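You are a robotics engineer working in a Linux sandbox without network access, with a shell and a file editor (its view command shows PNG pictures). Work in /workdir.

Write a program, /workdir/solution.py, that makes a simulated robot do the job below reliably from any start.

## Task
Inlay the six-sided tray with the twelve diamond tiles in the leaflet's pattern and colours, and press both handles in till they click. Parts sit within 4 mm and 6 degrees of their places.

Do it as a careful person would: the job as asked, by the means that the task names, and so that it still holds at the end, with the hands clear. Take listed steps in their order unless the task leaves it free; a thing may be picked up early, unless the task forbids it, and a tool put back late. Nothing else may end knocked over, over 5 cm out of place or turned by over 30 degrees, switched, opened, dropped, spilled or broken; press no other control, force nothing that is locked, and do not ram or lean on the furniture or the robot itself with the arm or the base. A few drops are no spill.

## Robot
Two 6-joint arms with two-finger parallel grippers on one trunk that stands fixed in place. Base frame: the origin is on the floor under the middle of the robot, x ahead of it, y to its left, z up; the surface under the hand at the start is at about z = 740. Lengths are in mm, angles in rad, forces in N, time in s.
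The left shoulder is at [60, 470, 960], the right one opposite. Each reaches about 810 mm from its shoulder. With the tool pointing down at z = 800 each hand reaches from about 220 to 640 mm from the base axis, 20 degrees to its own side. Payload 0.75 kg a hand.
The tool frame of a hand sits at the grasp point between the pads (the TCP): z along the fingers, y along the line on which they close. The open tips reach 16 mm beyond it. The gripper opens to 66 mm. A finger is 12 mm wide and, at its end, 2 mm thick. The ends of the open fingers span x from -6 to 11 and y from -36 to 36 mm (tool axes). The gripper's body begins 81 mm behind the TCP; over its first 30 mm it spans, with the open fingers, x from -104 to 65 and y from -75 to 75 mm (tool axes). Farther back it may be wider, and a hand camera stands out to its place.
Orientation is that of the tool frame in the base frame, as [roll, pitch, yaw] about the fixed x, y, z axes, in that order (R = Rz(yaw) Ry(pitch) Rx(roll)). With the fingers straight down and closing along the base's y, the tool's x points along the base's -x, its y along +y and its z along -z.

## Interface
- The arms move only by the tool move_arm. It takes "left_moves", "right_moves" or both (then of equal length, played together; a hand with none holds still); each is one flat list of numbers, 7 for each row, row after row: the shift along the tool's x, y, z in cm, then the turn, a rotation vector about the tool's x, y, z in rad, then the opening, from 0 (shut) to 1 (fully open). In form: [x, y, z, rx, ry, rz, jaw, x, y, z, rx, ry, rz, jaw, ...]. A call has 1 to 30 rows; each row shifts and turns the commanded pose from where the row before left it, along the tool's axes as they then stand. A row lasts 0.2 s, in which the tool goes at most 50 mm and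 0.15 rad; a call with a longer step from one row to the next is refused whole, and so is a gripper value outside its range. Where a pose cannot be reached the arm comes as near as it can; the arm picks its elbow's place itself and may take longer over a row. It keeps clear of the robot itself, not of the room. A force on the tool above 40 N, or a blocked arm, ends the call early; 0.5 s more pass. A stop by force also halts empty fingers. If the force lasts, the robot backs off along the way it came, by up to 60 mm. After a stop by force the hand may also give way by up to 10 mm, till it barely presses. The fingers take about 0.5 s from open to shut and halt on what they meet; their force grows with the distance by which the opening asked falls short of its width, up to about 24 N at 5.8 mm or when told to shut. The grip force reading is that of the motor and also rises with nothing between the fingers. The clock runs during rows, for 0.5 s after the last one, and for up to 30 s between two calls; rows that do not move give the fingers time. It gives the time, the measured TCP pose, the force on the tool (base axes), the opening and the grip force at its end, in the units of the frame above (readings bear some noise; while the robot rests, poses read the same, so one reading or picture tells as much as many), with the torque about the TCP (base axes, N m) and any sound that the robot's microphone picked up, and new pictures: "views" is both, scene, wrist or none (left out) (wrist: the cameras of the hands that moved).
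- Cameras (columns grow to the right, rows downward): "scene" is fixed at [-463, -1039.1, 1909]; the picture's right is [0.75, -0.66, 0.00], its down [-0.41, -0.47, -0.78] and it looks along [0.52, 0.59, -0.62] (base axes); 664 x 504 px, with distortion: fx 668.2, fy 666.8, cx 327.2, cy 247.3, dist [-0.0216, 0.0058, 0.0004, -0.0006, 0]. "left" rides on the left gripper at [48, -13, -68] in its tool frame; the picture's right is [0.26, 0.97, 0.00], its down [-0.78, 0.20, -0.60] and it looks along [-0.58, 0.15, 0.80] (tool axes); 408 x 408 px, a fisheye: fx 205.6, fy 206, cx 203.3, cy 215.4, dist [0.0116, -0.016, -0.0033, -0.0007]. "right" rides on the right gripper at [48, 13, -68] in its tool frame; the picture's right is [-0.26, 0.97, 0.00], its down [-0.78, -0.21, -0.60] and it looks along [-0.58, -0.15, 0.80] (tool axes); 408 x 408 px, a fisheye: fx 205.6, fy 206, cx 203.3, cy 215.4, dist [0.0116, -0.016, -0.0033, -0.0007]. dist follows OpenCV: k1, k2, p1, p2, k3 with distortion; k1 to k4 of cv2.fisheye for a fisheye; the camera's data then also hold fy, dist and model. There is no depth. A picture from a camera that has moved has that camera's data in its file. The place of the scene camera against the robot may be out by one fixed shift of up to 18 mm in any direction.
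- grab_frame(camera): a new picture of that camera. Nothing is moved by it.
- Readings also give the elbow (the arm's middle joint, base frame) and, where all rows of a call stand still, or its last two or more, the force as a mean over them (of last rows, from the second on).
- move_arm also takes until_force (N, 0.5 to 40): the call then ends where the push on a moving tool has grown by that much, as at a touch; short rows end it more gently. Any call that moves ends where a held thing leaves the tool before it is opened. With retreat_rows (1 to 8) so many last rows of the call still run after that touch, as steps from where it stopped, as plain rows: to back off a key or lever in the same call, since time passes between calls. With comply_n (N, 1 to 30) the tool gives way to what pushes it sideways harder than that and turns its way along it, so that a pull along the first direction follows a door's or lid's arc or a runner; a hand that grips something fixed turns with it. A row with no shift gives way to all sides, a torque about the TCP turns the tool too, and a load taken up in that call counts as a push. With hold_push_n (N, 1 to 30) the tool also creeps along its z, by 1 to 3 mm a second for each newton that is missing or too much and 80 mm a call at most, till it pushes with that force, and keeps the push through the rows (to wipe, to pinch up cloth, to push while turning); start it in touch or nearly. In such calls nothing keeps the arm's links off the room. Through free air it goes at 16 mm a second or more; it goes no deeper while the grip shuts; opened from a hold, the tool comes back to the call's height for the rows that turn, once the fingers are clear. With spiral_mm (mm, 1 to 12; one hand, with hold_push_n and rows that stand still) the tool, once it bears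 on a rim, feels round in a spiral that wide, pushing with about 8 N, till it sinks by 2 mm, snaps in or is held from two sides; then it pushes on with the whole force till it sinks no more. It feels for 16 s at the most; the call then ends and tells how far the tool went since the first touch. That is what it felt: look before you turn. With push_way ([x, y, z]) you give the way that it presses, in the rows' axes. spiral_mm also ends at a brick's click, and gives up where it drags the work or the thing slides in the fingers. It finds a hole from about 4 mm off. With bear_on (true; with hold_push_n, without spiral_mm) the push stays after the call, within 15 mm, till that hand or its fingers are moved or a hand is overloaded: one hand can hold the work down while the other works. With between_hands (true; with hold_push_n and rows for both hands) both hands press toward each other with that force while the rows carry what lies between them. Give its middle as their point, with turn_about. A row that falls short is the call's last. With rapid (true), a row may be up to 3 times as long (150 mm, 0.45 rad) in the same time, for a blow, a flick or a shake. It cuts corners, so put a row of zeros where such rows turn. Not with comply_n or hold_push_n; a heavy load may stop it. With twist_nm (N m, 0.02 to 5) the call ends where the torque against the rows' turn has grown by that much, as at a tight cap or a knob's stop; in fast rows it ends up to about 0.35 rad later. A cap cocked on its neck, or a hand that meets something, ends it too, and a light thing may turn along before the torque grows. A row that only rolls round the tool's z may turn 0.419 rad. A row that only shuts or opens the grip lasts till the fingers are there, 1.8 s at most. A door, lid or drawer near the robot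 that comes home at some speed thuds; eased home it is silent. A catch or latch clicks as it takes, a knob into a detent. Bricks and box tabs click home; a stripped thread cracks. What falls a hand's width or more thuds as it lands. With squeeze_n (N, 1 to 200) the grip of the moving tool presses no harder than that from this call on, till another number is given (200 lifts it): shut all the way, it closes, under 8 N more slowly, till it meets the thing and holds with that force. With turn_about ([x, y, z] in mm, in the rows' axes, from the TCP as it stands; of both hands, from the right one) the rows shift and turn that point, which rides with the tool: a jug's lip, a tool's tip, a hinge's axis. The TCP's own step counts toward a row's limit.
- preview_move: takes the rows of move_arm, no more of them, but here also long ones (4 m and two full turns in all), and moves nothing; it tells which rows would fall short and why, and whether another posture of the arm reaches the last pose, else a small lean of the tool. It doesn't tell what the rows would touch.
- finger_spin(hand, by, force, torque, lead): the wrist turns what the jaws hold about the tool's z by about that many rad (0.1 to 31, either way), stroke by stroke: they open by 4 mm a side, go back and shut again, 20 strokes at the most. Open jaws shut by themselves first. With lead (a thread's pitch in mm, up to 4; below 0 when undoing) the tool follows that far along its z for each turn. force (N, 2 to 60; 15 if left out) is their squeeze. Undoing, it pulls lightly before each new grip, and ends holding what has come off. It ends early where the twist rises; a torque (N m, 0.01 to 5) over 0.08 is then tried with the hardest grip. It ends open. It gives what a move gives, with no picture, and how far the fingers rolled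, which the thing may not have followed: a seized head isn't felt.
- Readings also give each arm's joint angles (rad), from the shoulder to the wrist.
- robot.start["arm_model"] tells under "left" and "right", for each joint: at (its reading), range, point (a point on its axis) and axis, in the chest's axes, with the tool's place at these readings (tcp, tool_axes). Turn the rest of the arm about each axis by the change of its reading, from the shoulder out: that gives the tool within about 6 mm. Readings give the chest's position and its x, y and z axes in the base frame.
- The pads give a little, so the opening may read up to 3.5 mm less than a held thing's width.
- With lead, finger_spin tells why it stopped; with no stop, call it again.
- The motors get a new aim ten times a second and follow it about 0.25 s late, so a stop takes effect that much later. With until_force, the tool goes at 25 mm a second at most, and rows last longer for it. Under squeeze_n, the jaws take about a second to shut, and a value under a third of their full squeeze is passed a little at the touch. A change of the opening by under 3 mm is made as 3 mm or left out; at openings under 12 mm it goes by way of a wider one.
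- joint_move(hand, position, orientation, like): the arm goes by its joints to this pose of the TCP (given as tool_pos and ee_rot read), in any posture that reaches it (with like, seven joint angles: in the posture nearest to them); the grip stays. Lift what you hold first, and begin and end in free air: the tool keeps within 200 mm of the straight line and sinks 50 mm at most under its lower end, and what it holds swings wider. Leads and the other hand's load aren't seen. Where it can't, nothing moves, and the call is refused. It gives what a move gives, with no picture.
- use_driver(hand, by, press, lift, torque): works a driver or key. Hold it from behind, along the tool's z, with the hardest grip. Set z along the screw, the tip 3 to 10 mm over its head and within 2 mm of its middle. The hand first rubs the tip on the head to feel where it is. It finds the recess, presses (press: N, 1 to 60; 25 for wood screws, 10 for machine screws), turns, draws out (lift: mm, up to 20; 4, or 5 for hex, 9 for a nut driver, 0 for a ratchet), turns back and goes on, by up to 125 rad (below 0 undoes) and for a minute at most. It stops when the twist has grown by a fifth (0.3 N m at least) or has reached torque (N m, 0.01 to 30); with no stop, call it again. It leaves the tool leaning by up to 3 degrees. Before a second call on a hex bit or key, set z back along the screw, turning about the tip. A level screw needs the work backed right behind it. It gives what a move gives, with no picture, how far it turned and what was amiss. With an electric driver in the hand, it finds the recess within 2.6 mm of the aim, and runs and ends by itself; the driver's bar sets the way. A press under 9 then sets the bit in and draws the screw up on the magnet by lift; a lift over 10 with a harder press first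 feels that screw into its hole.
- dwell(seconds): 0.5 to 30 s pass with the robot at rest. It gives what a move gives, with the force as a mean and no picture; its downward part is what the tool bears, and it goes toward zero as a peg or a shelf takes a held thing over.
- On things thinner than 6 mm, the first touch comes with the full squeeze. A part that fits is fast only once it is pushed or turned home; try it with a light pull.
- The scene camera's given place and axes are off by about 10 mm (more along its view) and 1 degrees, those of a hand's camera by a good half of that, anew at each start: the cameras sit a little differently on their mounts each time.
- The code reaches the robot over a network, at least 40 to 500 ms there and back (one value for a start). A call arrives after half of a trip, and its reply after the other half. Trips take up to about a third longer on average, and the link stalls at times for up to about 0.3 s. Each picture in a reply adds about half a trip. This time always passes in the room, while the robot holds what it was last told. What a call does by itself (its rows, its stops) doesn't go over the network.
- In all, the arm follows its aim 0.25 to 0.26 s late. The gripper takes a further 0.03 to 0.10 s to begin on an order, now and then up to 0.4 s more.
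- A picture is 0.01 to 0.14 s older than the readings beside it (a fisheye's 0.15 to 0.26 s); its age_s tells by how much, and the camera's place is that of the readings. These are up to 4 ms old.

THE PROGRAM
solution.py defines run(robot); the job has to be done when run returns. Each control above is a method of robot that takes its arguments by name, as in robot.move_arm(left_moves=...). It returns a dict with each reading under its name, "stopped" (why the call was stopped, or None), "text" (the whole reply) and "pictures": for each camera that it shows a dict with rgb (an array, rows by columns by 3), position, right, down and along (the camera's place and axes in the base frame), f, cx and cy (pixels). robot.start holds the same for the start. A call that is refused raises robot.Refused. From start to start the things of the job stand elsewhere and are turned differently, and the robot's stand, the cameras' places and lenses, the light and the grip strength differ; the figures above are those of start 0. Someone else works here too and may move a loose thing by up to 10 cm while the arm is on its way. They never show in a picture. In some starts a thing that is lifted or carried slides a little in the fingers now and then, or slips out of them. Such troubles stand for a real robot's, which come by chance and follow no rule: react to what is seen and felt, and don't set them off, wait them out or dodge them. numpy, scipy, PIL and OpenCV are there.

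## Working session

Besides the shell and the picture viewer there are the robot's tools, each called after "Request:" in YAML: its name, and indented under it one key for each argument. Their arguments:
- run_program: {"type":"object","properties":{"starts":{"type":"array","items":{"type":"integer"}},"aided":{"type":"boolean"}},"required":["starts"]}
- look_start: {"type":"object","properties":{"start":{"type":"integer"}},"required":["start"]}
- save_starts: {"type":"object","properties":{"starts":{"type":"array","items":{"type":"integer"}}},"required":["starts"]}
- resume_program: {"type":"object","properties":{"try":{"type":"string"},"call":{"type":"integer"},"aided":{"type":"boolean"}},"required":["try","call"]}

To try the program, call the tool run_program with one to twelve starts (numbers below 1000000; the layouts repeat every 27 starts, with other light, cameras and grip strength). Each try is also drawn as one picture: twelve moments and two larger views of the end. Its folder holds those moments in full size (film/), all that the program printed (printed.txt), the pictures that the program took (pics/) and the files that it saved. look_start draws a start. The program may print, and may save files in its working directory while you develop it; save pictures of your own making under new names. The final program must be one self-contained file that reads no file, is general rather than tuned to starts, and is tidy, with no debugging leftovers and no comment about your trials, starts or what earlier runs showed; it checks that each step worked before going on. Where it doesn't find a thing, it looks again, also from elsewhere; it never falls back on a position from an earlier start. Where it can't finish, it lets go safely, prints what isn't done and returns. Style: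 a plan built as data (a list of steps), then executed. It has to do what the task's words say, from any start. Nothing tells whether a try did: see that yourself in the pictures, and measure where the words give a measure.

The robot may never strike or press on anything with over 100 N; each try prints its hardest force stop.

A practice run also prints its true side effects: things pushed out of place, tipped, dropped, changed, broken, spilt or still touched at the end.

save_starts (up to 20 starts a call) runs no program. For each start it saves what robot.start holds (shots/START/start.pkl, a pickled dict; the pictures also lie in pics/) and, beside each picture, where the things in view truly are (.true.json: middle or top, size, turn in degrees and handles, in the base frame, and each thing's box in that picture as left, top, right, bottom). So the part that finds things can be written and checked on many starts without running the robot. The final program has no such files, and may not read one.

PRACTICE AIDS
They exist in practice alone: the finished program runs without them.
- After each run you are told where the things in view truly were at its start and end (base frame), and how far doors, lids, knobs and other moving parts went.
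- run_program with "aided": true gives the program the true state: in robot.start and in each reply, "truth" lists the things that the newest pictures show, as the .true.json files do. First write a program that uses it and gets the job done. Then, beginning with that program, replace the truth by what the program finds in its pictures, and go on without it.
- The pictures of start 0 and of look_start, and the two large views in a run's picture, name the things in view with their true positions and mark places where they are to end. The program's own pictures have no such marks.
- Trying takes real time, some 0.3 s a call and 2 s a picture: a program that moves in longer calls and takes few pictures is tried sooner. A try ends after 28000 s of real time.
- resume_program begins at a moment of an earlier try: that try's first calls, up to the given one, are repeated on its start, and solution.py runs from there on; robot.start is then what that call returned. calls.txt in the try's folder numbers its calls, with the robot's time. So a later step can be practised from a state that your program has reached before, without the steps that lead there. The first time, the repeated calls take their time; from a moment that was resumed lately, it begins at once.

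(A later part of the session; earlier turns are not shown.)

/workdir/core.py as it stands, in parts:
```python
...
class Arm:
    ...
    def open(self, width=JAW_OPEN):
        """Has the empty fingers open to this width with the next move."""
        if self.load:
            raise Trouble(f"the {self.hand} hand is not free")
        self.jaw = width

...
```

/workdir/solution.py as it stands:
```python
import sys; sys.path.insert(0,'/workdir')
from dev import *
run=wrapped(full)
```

Request:
run_program:
  starts: [139,144,145,146,147,148,149,150,151,152,153,165]
  aided: true

```text
start 139: the program ran to its end; ended at 1769 s after 799 calls; force stops 0; side effects: none; picture: runs/039_start139/film.png
truly, at the start (base frame, mm): cream diamond tile middle [450.0, 257.0, 761.0], turned -86.0 degrees; cream diamond tile middle [632.0, -190.0, 761.0], turned 88.0 degrees; cream diamond tile middle [548.0, 377.0, 761.0], turned -88.0 degrees; cream diamond tile middle [548.0, -327.0, 761.0], turned -93.0 degrees; green diamond tile middle [538.0, -207.0, 761.0], turned -95.0 degrees; green diamond tile middle [626.0, 257.0, 761.0], turned -88.0 degrees; green diamond tile middle [636.0, -327.0, 761.0], turned -93.0 degrees; green diamond tile middle [453.0, 416.0, 761.0], turned -98.0 degrees; blue diamond tile middle [636.0, 377.0, 761.0], turned -88.0 degrees; blue diamond tile middle [450.0, -207.0, 761.0], turned -93.0 degrees; blue diamond tile middle [540.0, 245.0, 761.0], turned 85.0 degrees; blue diamond tile middle [448.0, -417.0, 756.0], turned -19.0 degrees; brass handle middle [676.0, 395.0, 770.0], turned 48.0 degrees; brass handle middle [695.0, -459.0, 747.0], turned -87.0 degrees; inlay carrying board middle [575.0, 25.0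, 753.0], turned -90.0 degrees; six-sided tray middle [595.0, 25.0, 765.0], turned -90.0 degrees
truly, at the end (base frame, mm): cream diamond tile middle [684.0, 27.0, 769.0], turned -90.0 degrees; cream diamond tile middle [601.0, -21.0, 769.0], turned 90.0 degrees; cream diamond tile middle [518.0, 26.0, 769.0], turned 90.0 degrees; cream diamond tile middle [601.0, 75.0, 769.0], turned 90.0 degrees; green diamond tile middle [642.0, -46.0, 769.0], turned -150.0 degrees; green diamond tile middle [559.0, 99.0, 769.0], turned -150.0 degrees; green diamond tile middle [559.0, 3.0, 769.0], turned 30.0 degrees; green diamond tile middle [642.0, 52.0, 769.0], turned 30.0 degrees; blue diamond tile middle [559.0, 51.0, 769.0], turned 150.0 degrees; blue diamond tile middle [560.0, -45.0, 769.0], turned -30.0 degrees; blue diamond tile middle [642.0, 101.0, 769.0], turned 150.0 degrees; blue diamond tile middle [642.0, 4.0, 769.0], turned 150.0 degrees; brass handle middle [602.0, 151.0, 789.0], turned 90.0 degrees; brass handle middle [603.0, -97.0, 789.0], turned 90.0 degrees
press the left handle in: the handle has turned too far in the fingers
DONE []

start 144: the program ran to its end; ended at 1251 s after 603 calls; force stops 0; side effects: none; picture: runs/039_start144/film.png
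truly, at the start (base frame, mm): cream diamond tile middle [309.0, 265.0, 761.0], turned -69.0 degrees; cream diamond tile middle [540.0, -144.0, 761.0], turned 153.0 degrees; cream diamond tile middle [448.0, 427.0, 761.0], turned -88.0 degrees; cream diamond tile middle [448.0, -277.0, 761.0], turned -93.0 degrees; green diamond tile middle [438.0, -157.0, 761.0], turned -95.0 degrees; green diamond tile middle [526.0, 307.0, 761.0], turned -88.0 degrees; green diamond tile middle [536.0, -277.0, 761.0], turned -93.0 degrees; green diamond tile middle [324.0, 468.0, 761.0], turned 33.0 degrees; blue diamond tile middle [550.0, 470.0, 761.0], turned -25.0 degrees; blue diamond tile middle [350.0, -157.0, 761.0], turned -93.0 degrees; blue diamond tile middle [438.0, 307.0, 761.0], turned -86.0 degrees; blue diamond tile middle [355.0, -326.0, 761.0], turned -112.0 degrees; brass handle middle [621.0, 323.0, 762.0], turned -87.0 degrees; brass handle middle [631.0, -300.0, 762.0], turned -40.0 degrees; six-sided tray middle [495.0, 75.0, 765.0], turned -90.0 degrees; inlay carrying board middle [475.0, 75.0, 753.0], turned -90.0 degrees
truly, at the end (base frame, mm): cream diamond tile middle [580.0, 75.0, 769.0], turned 90.0 degrees; cream diamond tile middle [495.0, 27.0, 769.0], turned 88.0 degrees; cream diamond tile middle [411.0, 76.0, 769.0], turned 90.0 degrees; cream diamond tile middle [497.0, 124.0, 769.0], turned 90.0 degrees; green diamond tile middle [453.0, 52.0, 769.0], turned 29.0 degrees; green diamond tile middle [453.0, 149.0, 769.0], turned -150.0 degrees; green diamond tile middle [537.0, 2.0, 769.0], turned 30.0 degrees; green diamond tile middle [538.0, 99.0, 769.0], turned -150.0 degrees; blue diamond tile middle [539.0, 148.0, 769.0],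 turned -30.0 degrees; blue diamond tile middle [538.0, 51.0, 769.0], turned -30.0 degrees; blue diamond tile middle [452.0, 2.0, 769.0], turned -31.0 degrees; blue diamond tile middle [453.0, 101.0, 769.0], turned 150.0 degrees; brass handle middle [496.0, 200.0, 789.0], turned 90.0 degrees; brass handle middle [495.0, -49.0, 789.0], turned -91.0 degrees
DONE []

start 145: the program ran to its end; ended at 1294 s after 617 calls; force stops 0; side effects: none; picture: runs/039_start145/film.png
truly, at the start (base frame, mm): cream diamond tile middle [316.0, 170.0, 761.0], turned -81.0 degrees; cream diamond tile middle [526.0, -257.0, 761.0], turned -95.0 degrees; cream diamond tile middle [448.0, 327.0, 761.0], turned -88.0 degrees; cream diamond tile middle [457.0, -419.0, 761.0], turned -83.0 degrees; green diamond tile middle [438.0, -257.0, 761.0], turned -95.0 degrees; green diamond tile middle [601.0, 199.0, 761.0], turned 177.0 degrees; green diamond tile middle [536.0, -377.0, 761.0], turned -93.0 degrees; green diamond tile middle [342.0, 295.0, 761.0], turned 12.0 degrees; blue diamond tile middle [542.0, 347.0, 761.0], turned -85.0 degrees; blue diamond tile middle [340.0, -215.0, 761.0], turned 16.0 degrees; blue diamond tile middle [312.0, 46.0, 761.0], turned -80.0 degrees; blue diamond tile middle [326.0, -400.0, 761.0], turned -154.0 degrees; brass handle middle [654.0, 350.0, 755.0], turned -58.0 degrees; brass handle middle [610.0, -355.0, 781.0], turned 0.0 degrees; six-sided tray middle [495.0, -25.0, 765.0], turned -90.0 degrees; inlay carrying board middle [475.0, -25.0, 753.0], turned -90.0 degrees
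truly, at the end (base frame, mm): cream diamond tile middle [496.0, -73.0, 769.0], turned -90.0 degrees; cream diamond tile middle [579.0, -25.0, 769.0], turned -90.0 degrees; cream diamond tile middle [496.0, 25.0, 769.0], turned 90.0 degrees; cream diamond tile middle [410.0, -24.0, 769.0], turned 90.0 degrees; green diamond tile middle [538.0, -97.0, 769.0], turned 30.0 degrees; green diamond tile middle [453.0, -49.0, 769.0], turned -149.0 degrees; green diamond tile middle [538.0, 0.0, 769.0], turned 30.0 degrees; green diamond tile middle [454.0, 49.0, 769.0], turned 30.0 degrees; blue diamond tile middle [538.0, 48.0, 769.0], turned 150.0 degrees; blue diamond tile middle [453.0, -98.0, 769.0], turned 150.0 degrees; blue diamond tile middle [453.0, 1.0, 769.0], turned -30.0 degrees; blue diamond tile middle [538.0, -48.0, 769.0], turned -30.0 degrees; brass handle middle [495.0, 100.0, 789.0], turned 90.0 degrees; brass handle middle [495.0, -149.0, 789.0], turned 90.0 degrees
press the left handle in: the handle has turned too far in the fingers
DONE []

start 146: the program ran to its end; ended at 1530 s after 639 calls; force stops 0; side effects: none; picture: runs/039_start146/film.png
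truly, at the start (base frame, mm): cream diamond tile middle [350.0, 307.0, 761.0], turned -86.0 degrees; cream diamond tile middle [547.0, -132.0, 761.0], turned 101.0 degrees; cream diamond tile middle [450.0, 453.0, 761.0], turned 81.0 degrees; cream diamond tile middle [448.0, -277.0, 761.0], turned -93.0 degrees; green diamond tile middle [438.0, -157.0, 761.0], turned -95.0 degrees; green diamond tile middle [541.0, 278.0, 761.0], turned -102.0 degrees; green diamond tile middle [527.0, -291.0, 761.0], turned 100.0 degrees; green diamond tile middle [360.0, 427.0, 761.0], turned -86.0 degrees; blue diamond tile middle [559.0, 462.0, 761.0], turned -102.0 degrees; blue diamond tile middle [314.0, -156.0, 761.0], turned -52.0 degrees; blue diamond tile middle [438.0, 307.0, 761.0], turned -86.0 degrees; blue diamond tile middle [332.0, -322.0, 761.0], turned -70.0 degrees; brass handle middle [680.0, 374.0, 747.0], turned -177.0 degrees; brass handle middle [661.0, -283.0, 753.0], turned 0.0 degrees; six-sided tray middle [495.0, 75.0, 765.0], turned -90.0 degrees; inlay carrying board middle [475.0, 75.0, 753.0], turned -90.0 degrees
truly, at the end (base frame, mm): cream diamond tile middle [579.0, 75.0, 769.0], turned 90.0 degrees; cream diamond tile middle [496.0, 26.0, 769.0], turned 90.0 degrees; cream diamond tile middle [410.0, 75.0, 769.0], turned -90.0 degrees; cream diamond tile middle [495.0, 124.0, 769.0], turned -90.0 degrees; green diamond tile middle [537.0, 2.0, 769.0], turned -150.0 degrees; green diamond tile middle [452.0, 148.0, 769.0], turned -150.0 degrees; green diamond tile middle [454.0, 50.0, 769.0], turned -150.0 degrees; green diamond tile middle [538.0, 99.0, 769.0], turned 30.0 degrees; blue diamond tile middle [453.0, 2.0, 769.0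], turned 150.0 degrees; blue diamond tile middle [538.0, 50.0, 769.0], turned -30.0 degrees; blue diamond tile middle [537.0, 149.0, 769.0], turned 150.0 degrees; blue diamond tile middle [453.0, 100.0, 769.0], turned 150.0 degrees; brass handle middle [494.0, 200.0, 789.0], turned 90.0 degrees; brass handle middle [495.0, -49.0, 789.0], turned -90.0 degrees
press the left handle in: the handle has turned too far in the fingers
press the left handle in: the handle has turned too far in the fingers
DONE []

start 147: the program ran to its end; ended at 1324 s after 633 calls; force stops 0; side effects: none; picture: runs/039_start147/film.png
truly, at the start (base frame, mm): cream diamond tile middle [326.0, 369.0, 761.0], turned -71.0 degrees; cream diamond tile middle [526.0, -157.0, 761.0], turned -95.0 degrees; cream diamond tile middle [455.0, 469.0, 761.0], turned -100.0 degrees; cream diamond tile middle [452.0, -342.0, 761.0], turned 88.0 degrees; green diamond tile middle [438.0, -157.0, 761.0], turned -95.0 degrees; green diamond tile middle [526.0, 307.0, 761.0], turned -88.0 degrees; green diamond tile middle [536.0, -277.0, 761.0], turned -93.0 degrees; green diamond tile middle [343.0, 495.0, 761.0], turned -155.0 degrees; blue diamond tile middle [549.0, 423.0, 761.0], turned 116.0 degrees; blue diamond tile middle [309.0, -149.0, 761.0], turned 59.0 degrees; blue diamond tile middle [438.0, 307.0, 761.0], turned -86.0 degrees; blue diamond tile middle [363.0, -340.0, 761.0], turned -76.0 degrees; brass handle middle [656.0, 398.0, 756.0], turned 0.0 degrees; brass handle middle [637.0, -209.0, 778.0], turned 3.0 degrees; six-sided tray middle [495.0, 75.0, 765.0], turned -90.0 degrees; inlay carrying board middle [475.0, 75.0, 753.0], turned -90.0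 degrees
truly, at the end (base frame, mm): cream diamond tile middle [579.0, 75.0, 769.0], turned 90.0 degrees; cream diamond tile middle [495.0, 26.0, 769.0], turned -90.0 degrees; cream diamond tile middle [410.0, 75.0, 769.0], turned 90.0 degrees; cream diamond tile middle [495.0, 124.0, 769.0], turned -90.0 degrees; green diamond tile middle [536.0, 2.0, 769.0], turned -150.0 degrees; green diamond tile middle [453.0, 148.0, 769.0], turned -150.0 degrees; green diamond tile middle [453.0, 50.0, 769.0], turned 30.0 degrees; green diamond tile middle [537.0, 99.0, 769.0], turned 31.0 degrees; blue diamond tile middle [453.0, 2.0, 769.0], turned 150.0 degrees; blue diamond tile middle [537.0, 50.0, 769.0], turned 150.0 degrees; blue diamond tile middle [537.0, 148.0, 769.0], turned 150.0 degrees; blue diamond tile middle [453.0, 99.0, 769.0], turned 151.0 degrees; brass handle middle [495.0, -50.0, 789.0], turned -90.0 degrees; brass handle middle [494.0, 199.0, 789.0], turned -90.0 degrees
DONE []

start 148: the program ran to its end; ended at 1080 s after 531 calls; force stops 0; side effects: none; picture: runs/039_start148/film.png
truly, at the start (base frame, mm): cream diamond tile middle [350.0, 307.0, 761.0], turned -86.0 degrees; cream diamond tile middle [558.0, -193.0, 761.0], turned -105.0 degrees; cream diamond tile middle [448.0, 427.0, 761.0], turned -88.0 degrees; cream diamond tile middle [448.0, -277.0, 761.0], turned -93.0 degrees; green diamond tile middle [438.0, -157.0, 761.0], turned -95.0 degrees; green diamond tile middle [541.0, 336.0, 761.0], turned -85.0 degrees; green diamond tile middle [543.0, -357.0, 761.0], turned 97.0 degrees; green diamond tile middle [328.0, 483.0, 761.0], turned -114.0 degrees; blue diamond tile middle [560.0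, 489.0, 761.0], turned 89.0 degrees; blue diamond tile middle [350.0, -157.0, 761.0], turned -93.0 degrees; blue diamond tile middle [438.0, 307.0, 761.0], turned -86.0 degrees; blue diamond tile middle [360.0, -277.0, 761.0], turned -95.0 degrees; brass handle middle [659.0, 374.0, 757.0], turned 0.0 degrees; brass handle middle [713.0, -263.0, 747.0], turned 7.0 degrees; six-sided tray middle [495.0, 75.0, 765.0], turned -90.0 degrees; inlay carrying board middle [475.0, 75.0, 753.0], turned -90.0 degrees
truly, at the end (base frame, mm): cream diamond tile middle [580.0, 75.0, 769.0], turned 90.0 degrees; cream diamond tile middle [496.0, 26.0, 769.0], turned -90.0 degrees; cream diamond tile middle [411.0, 75.0, 769.0], turned 90.0 degrees; cream diamond tile middle [496.0, 122.0, 769.0], turned -90.0 degrees; green diamond tile middle [538.0, 1.0, 769.0], turned -150.0 degrees; green diamond tile middle [453.0, 148.0, 769.0], turned -150.0 degrees; green diamond tile middle [452.0, 51.0, 769.0], turned -150.0 degrees; green diamond tile middle [538.0, 99.0, 769.0], turned 30.0 degrees; blue diamond tile middle [453.0, 1.0, 769.0], turned -30.0 degrees; blue diamond tile middle [538.0, 51.0, 769.0], turned -30.0 degrees; blue diamond tile middle [538.0, 148.0, 769.0], turned -30.0 degrees; blue diamond tile middle [453.0, 100.0, 769.0], turned 150.0 degrees; brass handle middle [495.0, -50.0, 789.0], turned -90.0 degrees; brass handle middle [495.0, 199.0, 789.0], turned -90.0 degrees
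DONE []

start 149: the program ran to its end; ended at 1258 s after 610 calls; force stops 0; side effects: none; picture: runs/039_start149/film.png
truly, at the start (base frame, mm): cream diamond tile middle [307.0, 197.0, 761.0], turned -57.0 degrees; cream diamond tile middle [526.0, -257.0, 761.0], turned -95.0 degrees; cream diamond tile middle [448.0, 327.0, 761.0], turned -88.0 degrees; cream diamond tile middle [448.0, -377.0, 761.0], turned -93.0 degrees; green diamond tile middle [438.0, -257.0, 761.0], turned -95.0 degrees; green diamond tile middle [526.0, 207.0, 761.0], turned -88.0 degrees; green diamond tile middle [536.0, -377.0, 761.0], turned -93.0 degrees; green diamond tile middle [341.0, 325.0, 761.0], turned 174.0 degrees; blue diamond tile middle [536.0, 327.0, 761.0], turned -88.0 degrees; blue diamond tile middle [350.0, -257.0, 761.0], turned -93.0 degrees; blue diamond tile middle [438.0, 207.0, 761.0], turned -86.0 degrees; blue diamond tile middle [349.0, -464.0, 758.0], turned 38.0 degrees; brass handle middle [679.0, 383.0, 747.0], turned 176.0 degrees; brass handle middle [658.0, -317.0, 758.0], turned 7.0 degrees; six-sided tray middle [495.0, -25.0, 765.0], turned -90.0 degrees; inlay carrying board middle [475.0, -25.0, 753.0], turned -90.0 degrees
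truly, at the end (base frame, mm): cream diamond tile middle [496.0, -74.0, 769.0], turned 90.0 degrees; cream diamond tile middle [580.0, -25.0, 769.0], turned -90.0 degrees; cream diamond tile middle [497.0, 24.0, 769.0], turned 90.0 degrees; cream diamond tile middle [411.0, -25.0, 769.0], turned 90.0 degrees; green diamond tile middle [538.0, -98.0, 769.0], turned -150.0 degrees; green diamond tile middle [453.0, 48.0, 769.0], turned 30.0 degrees; green diamond tile middle [538.0, 0.0, 769.0], turned 30.0 degrees; green diamond tile middle [453.0, -50.0, 769.0], turned -151.0 degrees; blue diamond tile middle [454.0, 0.0, 769.0], turned 150.0 degrees; blue diamond tile middle [453.0, -98.0, 769.0], turned -30.0 degrees; blue diamond tile middle [538.0, 48.0, 769.0], turned -30.0 degrees; blue diamond tile middle [538.0, -48.0, 769.0], turned 150.0 degrees; brass handle middle [496.0, 99.0, 789.0], turned 90.0 degrees; brass handle middle [495.0, -149.0, 789.0], turned -90.0 degrees
lay the tile at -60 degrees: a move was stopped: stopped in row 10 (right hand): the held thing left the tool; the commanded pose is now the measured one
DONE []

start 150: the program ran to its end; ended at 1955 s after 805 calls; force stops 0; side effects: none; picture: runs/039_start150/film.png
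truly, at the start (base frame, mm): cream diamond tile middle [350.0, 307.0, 761.0], turned -86.0 degrees; cream diamond tile middle [460.0, -371.0, 755.0], turned -177.0 degrees; cream diamond tile middle [441.0, 465.0, 761.0], turned -96.0 degrees; cream diamond tile middle [306.0, -180.0, 761.0], turned 118.0 degrees; green diamond tile middle [438.0, -157.0, 761.0], turned -95.0 degrees; green diamond tile middle [526.0, 290.0, 761.0], turned 109.0 degrees; green diamond tile middle [580.0, -342.0, 761.0], turned -27.0 degrees; green diamond tile middle [330.0, 421.0, 761.0], turned 84.0 degrees; blue diamond tile middle [534.0, 500.0, 761.0], turned -62.0 degrees; blue diamond tile middle [557.0, -172.0, 761.0], turned -87.0 degrees; blue diamond tile middle [438.0, 307.0, 761.0], turned -86.0 degrees; blue diamond tile middle [330.0, -321.0, 761.0], turned 48.0 degrees; brass handle middle [667.0, 372.0, 754.0], turned -3.0 degrees; brass handle middle [645.0, -212.0, 758.0], turned -68.0 degrees; six-sided tray middle [495.0, 75.0, 765.0], turned -90.0 degrees; inlay carrying board middle [475.0, 75.0, 753.0], turned -90.0 degrees
truly, at the end (base frame, mm): cream diamond tile middle [579.0, 76.0, 769.0], turned 91.0 degrees; cream diamond tile middle [497.0, 26.0, 769.0], turned 91.0 degrees; cream diamond tile middle [410.0, 74.0, 769.0], turned 91.0 degrees; cream diamond tile middle [494.0, 124.0, 769.0], turned 91.0 degrees; green diamond tile middle [538.0, 2.0, 769.0], turned -149.0 degrees; green diamond tile middle [452.0, 147.0, 769.0], turned -149.0 degrees; green diamond tile middle [454.0, 49.0, 769.0], turned 30.0 degrees; green diamond tile middle [537.0, 100.0, 769.0], turned -150.0 degrees; blue diamond tile middle [535.0, 148.0, 769.0],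 turned 151.0 degrees; blue diamond tile middle [453.0, 99.0, 769.0], turned -29.0 degrees; blue diamond tile middle [453.0, 1.0, 769.0], turned -29.0 degrees; blue diamond tile middle [538.0, 51.0, 769.0], turned 151.0 degrees; brass handle middle [493.0, 199.0, 789.0], turned 91.0 degrees; brass handle middle [496.0, -50.0, 789.0], turned -89.0 degrees
lay the tile at 0 degrees: a move was stopped: stopped in row 6 (left hand): the held thing left the tool; the commanded pose is now the measured one
lay the tile at -90 degrees: no cream part could be taken up
press the left handle in: the handle has turned too far in the fingers
DONE []

start 151: the program ran to its end; ended at 1661 s after 636 calls; force stops 0; side effects: none; picture: runs/039_start151/film.png
truly, at the start (base frame, mm): cream diamond tile middle [350.0, 307.0, 761.0], turned -86.0 degrees; cream diamond tile middle [561.0, -110.0, 761.0], turned -173.0 degrees; cream diamond tile middle [448.0, 427.0, 761.0], turned -88.0 degrees; cream diamond tile middle [448.0, -277.0, 761.0], turned -93.0 degrees; green diamond tile middle [438.0, -157.0, 761.0], turned -95.0 degrees; green diamond tile middle [312.0, 185.0, 761.0], turned 79.0 degrees; green diamond tile middle [536.0, -277.0, 761.0], turned -93.0 degrees; green diamond tile middle [309.0, 431.0, 761.0], turned 56.0 degrees; blue diamond tile middle [646.0, 494.0, 761.0], turned -138.0 degrees; blue diamond tile middle [350.0, -157.0, 761.0], turned -93.0 degrees; blue diamond tile middle [447.0, 305.0, 761.0], turned 169.0 degrees; blue diamond tile middle [360.0, -277.0, 761.0], turned -95.0 degrees; brass handle middle [677.0, 372.0, 747.0], turned 179.0 degrees; brass handle middle [436.0, -367.0, 753.0], turned -91.0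 degrees; six-sided tray middle [495.0, 75.0, 765.0], turned -90.0 degrees; inlay carrying board middle [475.0, 75.0, 753.0], turned -90.0 degrees
truly, at the end (base frame, mm): cream diamond tile middle [580.0, 76.0, 769.0], turned 90.0 degrees; cream diamond tile middle [495.0, 28.0, 769.0], turned -89.0 degrees; cream diamond tile middle [410.0, 76.0, 769.0], turned 90.0 degrees; cream diamond tile middle [496.0, 125.0, 769.0], turned 90.0 degrees; green diamond tile middle [537.0, 2.0, 769.0], turned -150.0 degrees; green diamond tile middle [453.0, 149.0, 769.0], turned -150.0 degrees; green diamond tile middle [453.0, 51.0, 769.0], turned 31.0 degrees; green diamond tile middle [538.0, 101.0, 769.0], turned -150.0 degrees; blue diamond tile middle [453.0, 2.0, 769.0], turned 151.0 degrees; blue diamond tile middle [538.0, 53.0, 769.0], turned -30.0 degrees; blue diamond tile middle [538.0, 149.0, 769.0], turned -30.0 degrees; blue diamond tile middle [454.0, 101.0, 769.0], turned 150.0 degrees; brass handle middle [495.0, -49.0, 789.0], turned -90.0 degrees; brass handle middle [495.0, 200.0, 789.0], turned 90.0 degrees
press the right handle in: the handle has turned too far in the fingers
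DONE []

start 152: the program ran to its end; ended at 1444 s after 699 calls; force stops 0; side effects: none; picture: runs/039_start152/film.png
truly, at the start (base frame, mm): cream diamond tile middle [310.0, 94.0, 761.0], turned -79.0 degrees; cream diamond tile middle [526.0, -307.0, 761.0], turned -95.0 degrees; cream diamond tile middle [448.0, 277.0, 761.0], turned -88.0 degrees; cream diamond tile middle [448.0, -427.0, 761.0], turned -93.0 degrees; green diamond tile middle [438.0, -307.0, 761.0], turned -95.0 degrees; green diamond tile middle [526.0, 157.0, 761.0], turned -88.0 degrees; green diamond tile middle [536.0, -427.0, 761.0], turned -93.0 degrees; green diamond tile middle [318.0, 219.0, 761.0], turned -101.0 degrees; blue diamond tile middle [536.0, 277.0, 761.0], turned -88.0 degrees; blue diamond tile middle [326.0, -296.0, 761.0], turned 45.0 degrees; blue diamond tile middle [428.0, 144.0, 761.0], turned 114.0 degrees; blue diamond tile middle [355.0, -491.0, 761.0], turned 77.0 degrees; brass handle middle [691.0, 207.0, 747.0], turned 171.0 degrees; brass handle middle [660.0, -369.0, 756.0], turned 8.0 degrees; six-sided tray middle [495.0, -75.0, 765.0], turned -90.0 degrees; inlay carrying board middle [475.0, -75.0, 753.0], turned -90.0 degrees
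truly, at the end (base frame, mm): cream diamond tile middle [496.0, -26.0, 769.0], turned -90.0 degrees; cream diamond tile middle [410.0, -75.0, 769.0], turned 90.0 degrees; cream diamond tile middle [496.0, -124.0, 769.0], turned 90.0 degrees; cream diamond tile middle [580.0, -76.0, 769.0], turned 90.0 degrees; green diamond tile middle [453.0, -1.0, 769.0], turned -150.0 degrees; green diamond tile middle [452.0, -99.0, 769.0], turned -151.0 degrees; green diamond tile middle [537.0, -148.0, 769.0], turned 30.0 degrees; green diamond tile middle [538.0, -51.0, 769.0], turned 29.0 degrees; blue diamond tile middle [453.0, -49.0, 769.0], turned 150.0 degrees; blue diamond tile middle [452.0, -148.0, 769.0], turned 150.0 degrees; blue diamond tile middle [538.0, -2.0, 769.0], turned 150.0 degrees; blue diamond tile middle [538.0, -100.0, 769.0], turned -31.0 degrees; brass handle middle [496.0, 49.0, 789.0], turned 90.0 degrees; brass handle middle [495.0, -199.0, 789.0], turned -90.0 degrees
press the right handle in: the handle has turned too far in the fingers
DONE []

start 153: the program ran to its end; ended at 1410 s after 665 calls; force stops 0; side effects: none; picture: runs/039_start153/film.png
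truly, at the start (base frame, mm): cream diamond tile middle [333.0, 200.0, 761.0], turned 85.0 degrees; cream diamond tile middle [564.0, -235.0, 761.0], turned -34.0 degrees; cream diamond tile middle [448.0, 327.0, 761.0], turned -88.0 degrees; cream diamond tile middle [448.0, -377.0, 761.0], turned -93.0 degrees; green diamond tile middle [438.0, -257.0, 761.0], turned -95.0 degrees; green diamond tile middle [536.0, 161.0, 761.0], turned 175.0 degrees; green diamond tile middle [536.0, -377.0, 761.0], turned -93.0 degrees; green diamond tile middle [315.0, 392.0, 761.0], turned 87.0 degrees; blue diamond tile middle [536.0, 327.0, 761.0], turned -88.0 degrees; blue diamond tile middle [350.0, -257.0, 761.0], turned -93.0 degrees; blue diamond tile middle [438.0, 207.0, 761.0], turned -86.0 degrees; blue diamond tile middle [360.0, -377.0, 761.0], turned -95.0 degrees; brass handle middle [657.0, 305.0, 756.0], turned 1.0 degrees; brass handle middle [634.0, -404.0, 761.0], turned 69.0 degrees; six-sided tray middle [495.0, -25.0, 765.0], turned -90.0 degrees; inlay carrying board middle [475.0, -25.0, 753.0], turned -90.0 degrees
truly, at the end (base frame, mm): cream diamond tile middle [494.0, -75.0, 769.0], turned -90.0 degrees; cream diamond tile middle [580.0, -26.0, 769.0], turned 90.0 degrees; cream diamond tile middle [496.0, 24.0, 769.0], turned 89.0 degrees; cream diamond tile middle [410.0, -25.0, 769.0], turned 90.0 degrees; green diamond tile middle [537.0, -99.0, 769.0], turned 30.0 degrees; green diamond tile middle [453.0, 48.0, 769.0], turned -150.0 degrees; green diamond tile middle [538.0, -1.0, 769.0], turned 30.0 degrees; green diamond tile middle [452.0, -50.0, 769.0], turned 29.0 degrees; blue diamond tile middle [453.0, 0.0, 769.0], turned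 150.0 degrees; blue diamond tile middle [452.0, -99.0, 769.0], turned -30.0 degrees; blue diamond tile middle [538.0, 47.0, 769.0], turned -31.0 degrees; blue diamond tile middle [538.0, -49.0, 769.0], turned 150.0 degrees; brass handle middle [494.0, -150.0, 789.0], turned -90.0 degrees; brass handle middle [496.0, 99.0, 789.0], turned 90.0 degrees
lay the tile at -30 degrees: a pose is beyond the right arm's reach
DONE []

start 165: the program ran to its end; ended at 1847 s after 863 calls; force stops 0; side effects: none; picture: runs/039_start165/film.png
truly, at the start (base frame, mm): cream diamond tile middle [418.0, 305.0, 761.0], turned 122.0 degrees; cream diamond tile middle [626.0, -157.0, 761.0], turned -95.0 degrees; cream diamond tile middle [548.0, 427.0, 761.0], turned -88.0 degrees; cream diamond tile middle [544.0, -300.0, 761.0], turned 79.0 degrees; green diamond tile middle [551.0, -131.0, 761.0], turned 90.0 degrees; green diamond tile middle [626.0, 307.0, 761.0], turned -88.0 degrees; green diamond tile middle [622.0, -307.0, 761.0], turned 89.0 degrees; green diamond tile middle [460.0, 427.0, 761.0], turned -86.0 degrees; blue diamond tile middle [636.0, 427.0, 761.0], turned -88.0 degrees; blue diamond tile middle [435.0, -144.0, 761.0], turned 83.0 degrees; blue diamond tile middle [538.0, 307.0, 761.0], turned -86.0 degrees; blue diamond tile middle [460.0, -277.0, 761.0], turned -95.0 degrees; brass handle middle [710.0, 405.0, 781.0], turned 0.0 degrees; brass handle middle [756.0, -218.0, 758.0], turned 2.0 degrees; inlay carrying board middle [575.0, 75.0, 753.0], turned -90.0 degrees; six-sided tray middle [595.0, 75.0, 765.0], turned -90.0 degrees
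truly, at the end (base frame, mm): cream diamond tile middle [686.0, 82.0, 769.0], turned -90.0 degrees; cream diamond tile middle [604.0, 33.0, 769.0], turned -89.0 degrees; cream diamond tile middle [521.0, 80.0, 769.0], turned 91.0 degrees; cream diamond tile middle [603.0, 130.0, 769.0], turned 91.0 degrees; green diamond tile middle [562.0, 57.0, 769.0], turned 31.0 degrees; green diamond tile middle [562.0, 153.0, 769.0], turned -149.0 degrees; green diamond tile middle [645.0, 8.0, 769.0], turned -149.0 degrees; green diamond tile middle [645.0, 106.0, 769.0], turned 31.0 degrees; blue diamond tile middle [645.0, 58.0, 769.0], turned -30.0 degrees; blue diamond tile middle [563.0, 9.0, 769.0], turned 151.0 degrees; blue diamond tile middle [644.0, 155.0, 769.0], turned 150.0 degrees; blue diamond tile middle [562.0, 105.0, 769.0], turned 151.0 degrees; brass handle middle [604.0, 205.0, 789.0], turned -89.0 degrees; brass handle middle [607.0, -43.0, 789.0], turned -90.0 degrees
lay the tile at 30 degrees: a move was stopped: stopped in row 25 (left hand): the held thing left the tool; the commanded pose is now the measured one
press the right handle in: a move was stopped: stopped in row 18 (right hand): the held thing left the tool; the commanded pose is now the measured one
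press the right handle in: the handle cannot be made out in the fingers
DONE []
```

```bash
cd /workdir && cp -r src src_v39 && cp core.py solution.py && wc -l solution.py && awk 'length>120' solution.py | wc -l && grep -n -i -E "open\(|pickle|truth|debug|log\(|todo|trial|start [0-9]|import " solution.py | grep -v -E "np\.log|\.open\(|def open" ; python -m pyflakes solution.py 2>&1 | head; python - <<'E'
import ast,re,collections
s=open('/workdir/solution.py').read(); t=ast.parse(s)
names=[n.name for n in ast.walk(t) if isinstance(n,(ast.FunctionDef,ast.ClassDef))]
for n in t.body:
    if isinstance(n,ast.Assign):
        for x in n.targets: names+=[y.id for y in ast.walk(x) if isinstance(y,ast.Name)]
print('unused:',[n for n in set(names) if len(re.findall(r'\b'+n+r'\b',s))<2])
E
head -32 solution.py
```

```text
2442 solution.py
0
2:import itertools
3:import math
4:from collections import namedtuple
6:import cv2
7:import numpy as np
8:from scipy.spatial.transform import Rotation
python3.13: No module named pyflakes
unused: ['run']
"""Inlay the six-sided tray with twelve diamond tiles and press both handles in."""
import itertools
import math
from collections import namedtuple

import cv2
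import numpy as np
from scipy.spatial.transform import Rotation

# ---------------------------------------------------------------- poses

HANDS = ("left", "right")
SIDE = {"left": 1.0, "right": -1.0}
AHEAD, UP = np.array([1.0, 0.0, 0.0]), np.array([0.0, 0.0, 1.0])
DEG = math.pi / 180


def unit(v):
    v = np.asarray(v, float)
    return v / (np.linalg.norm(v, axis=-1, keepdims=True) + 1e-12)


def rot(v):
    return cv2.Rodrigues(np.array(v, float))[0]


def rotvec(R):
    return Rotation.from_matrix(R).as_rotvec()


def rot_x(a):
    c, s = math.cos(a), math.sin(a)
```

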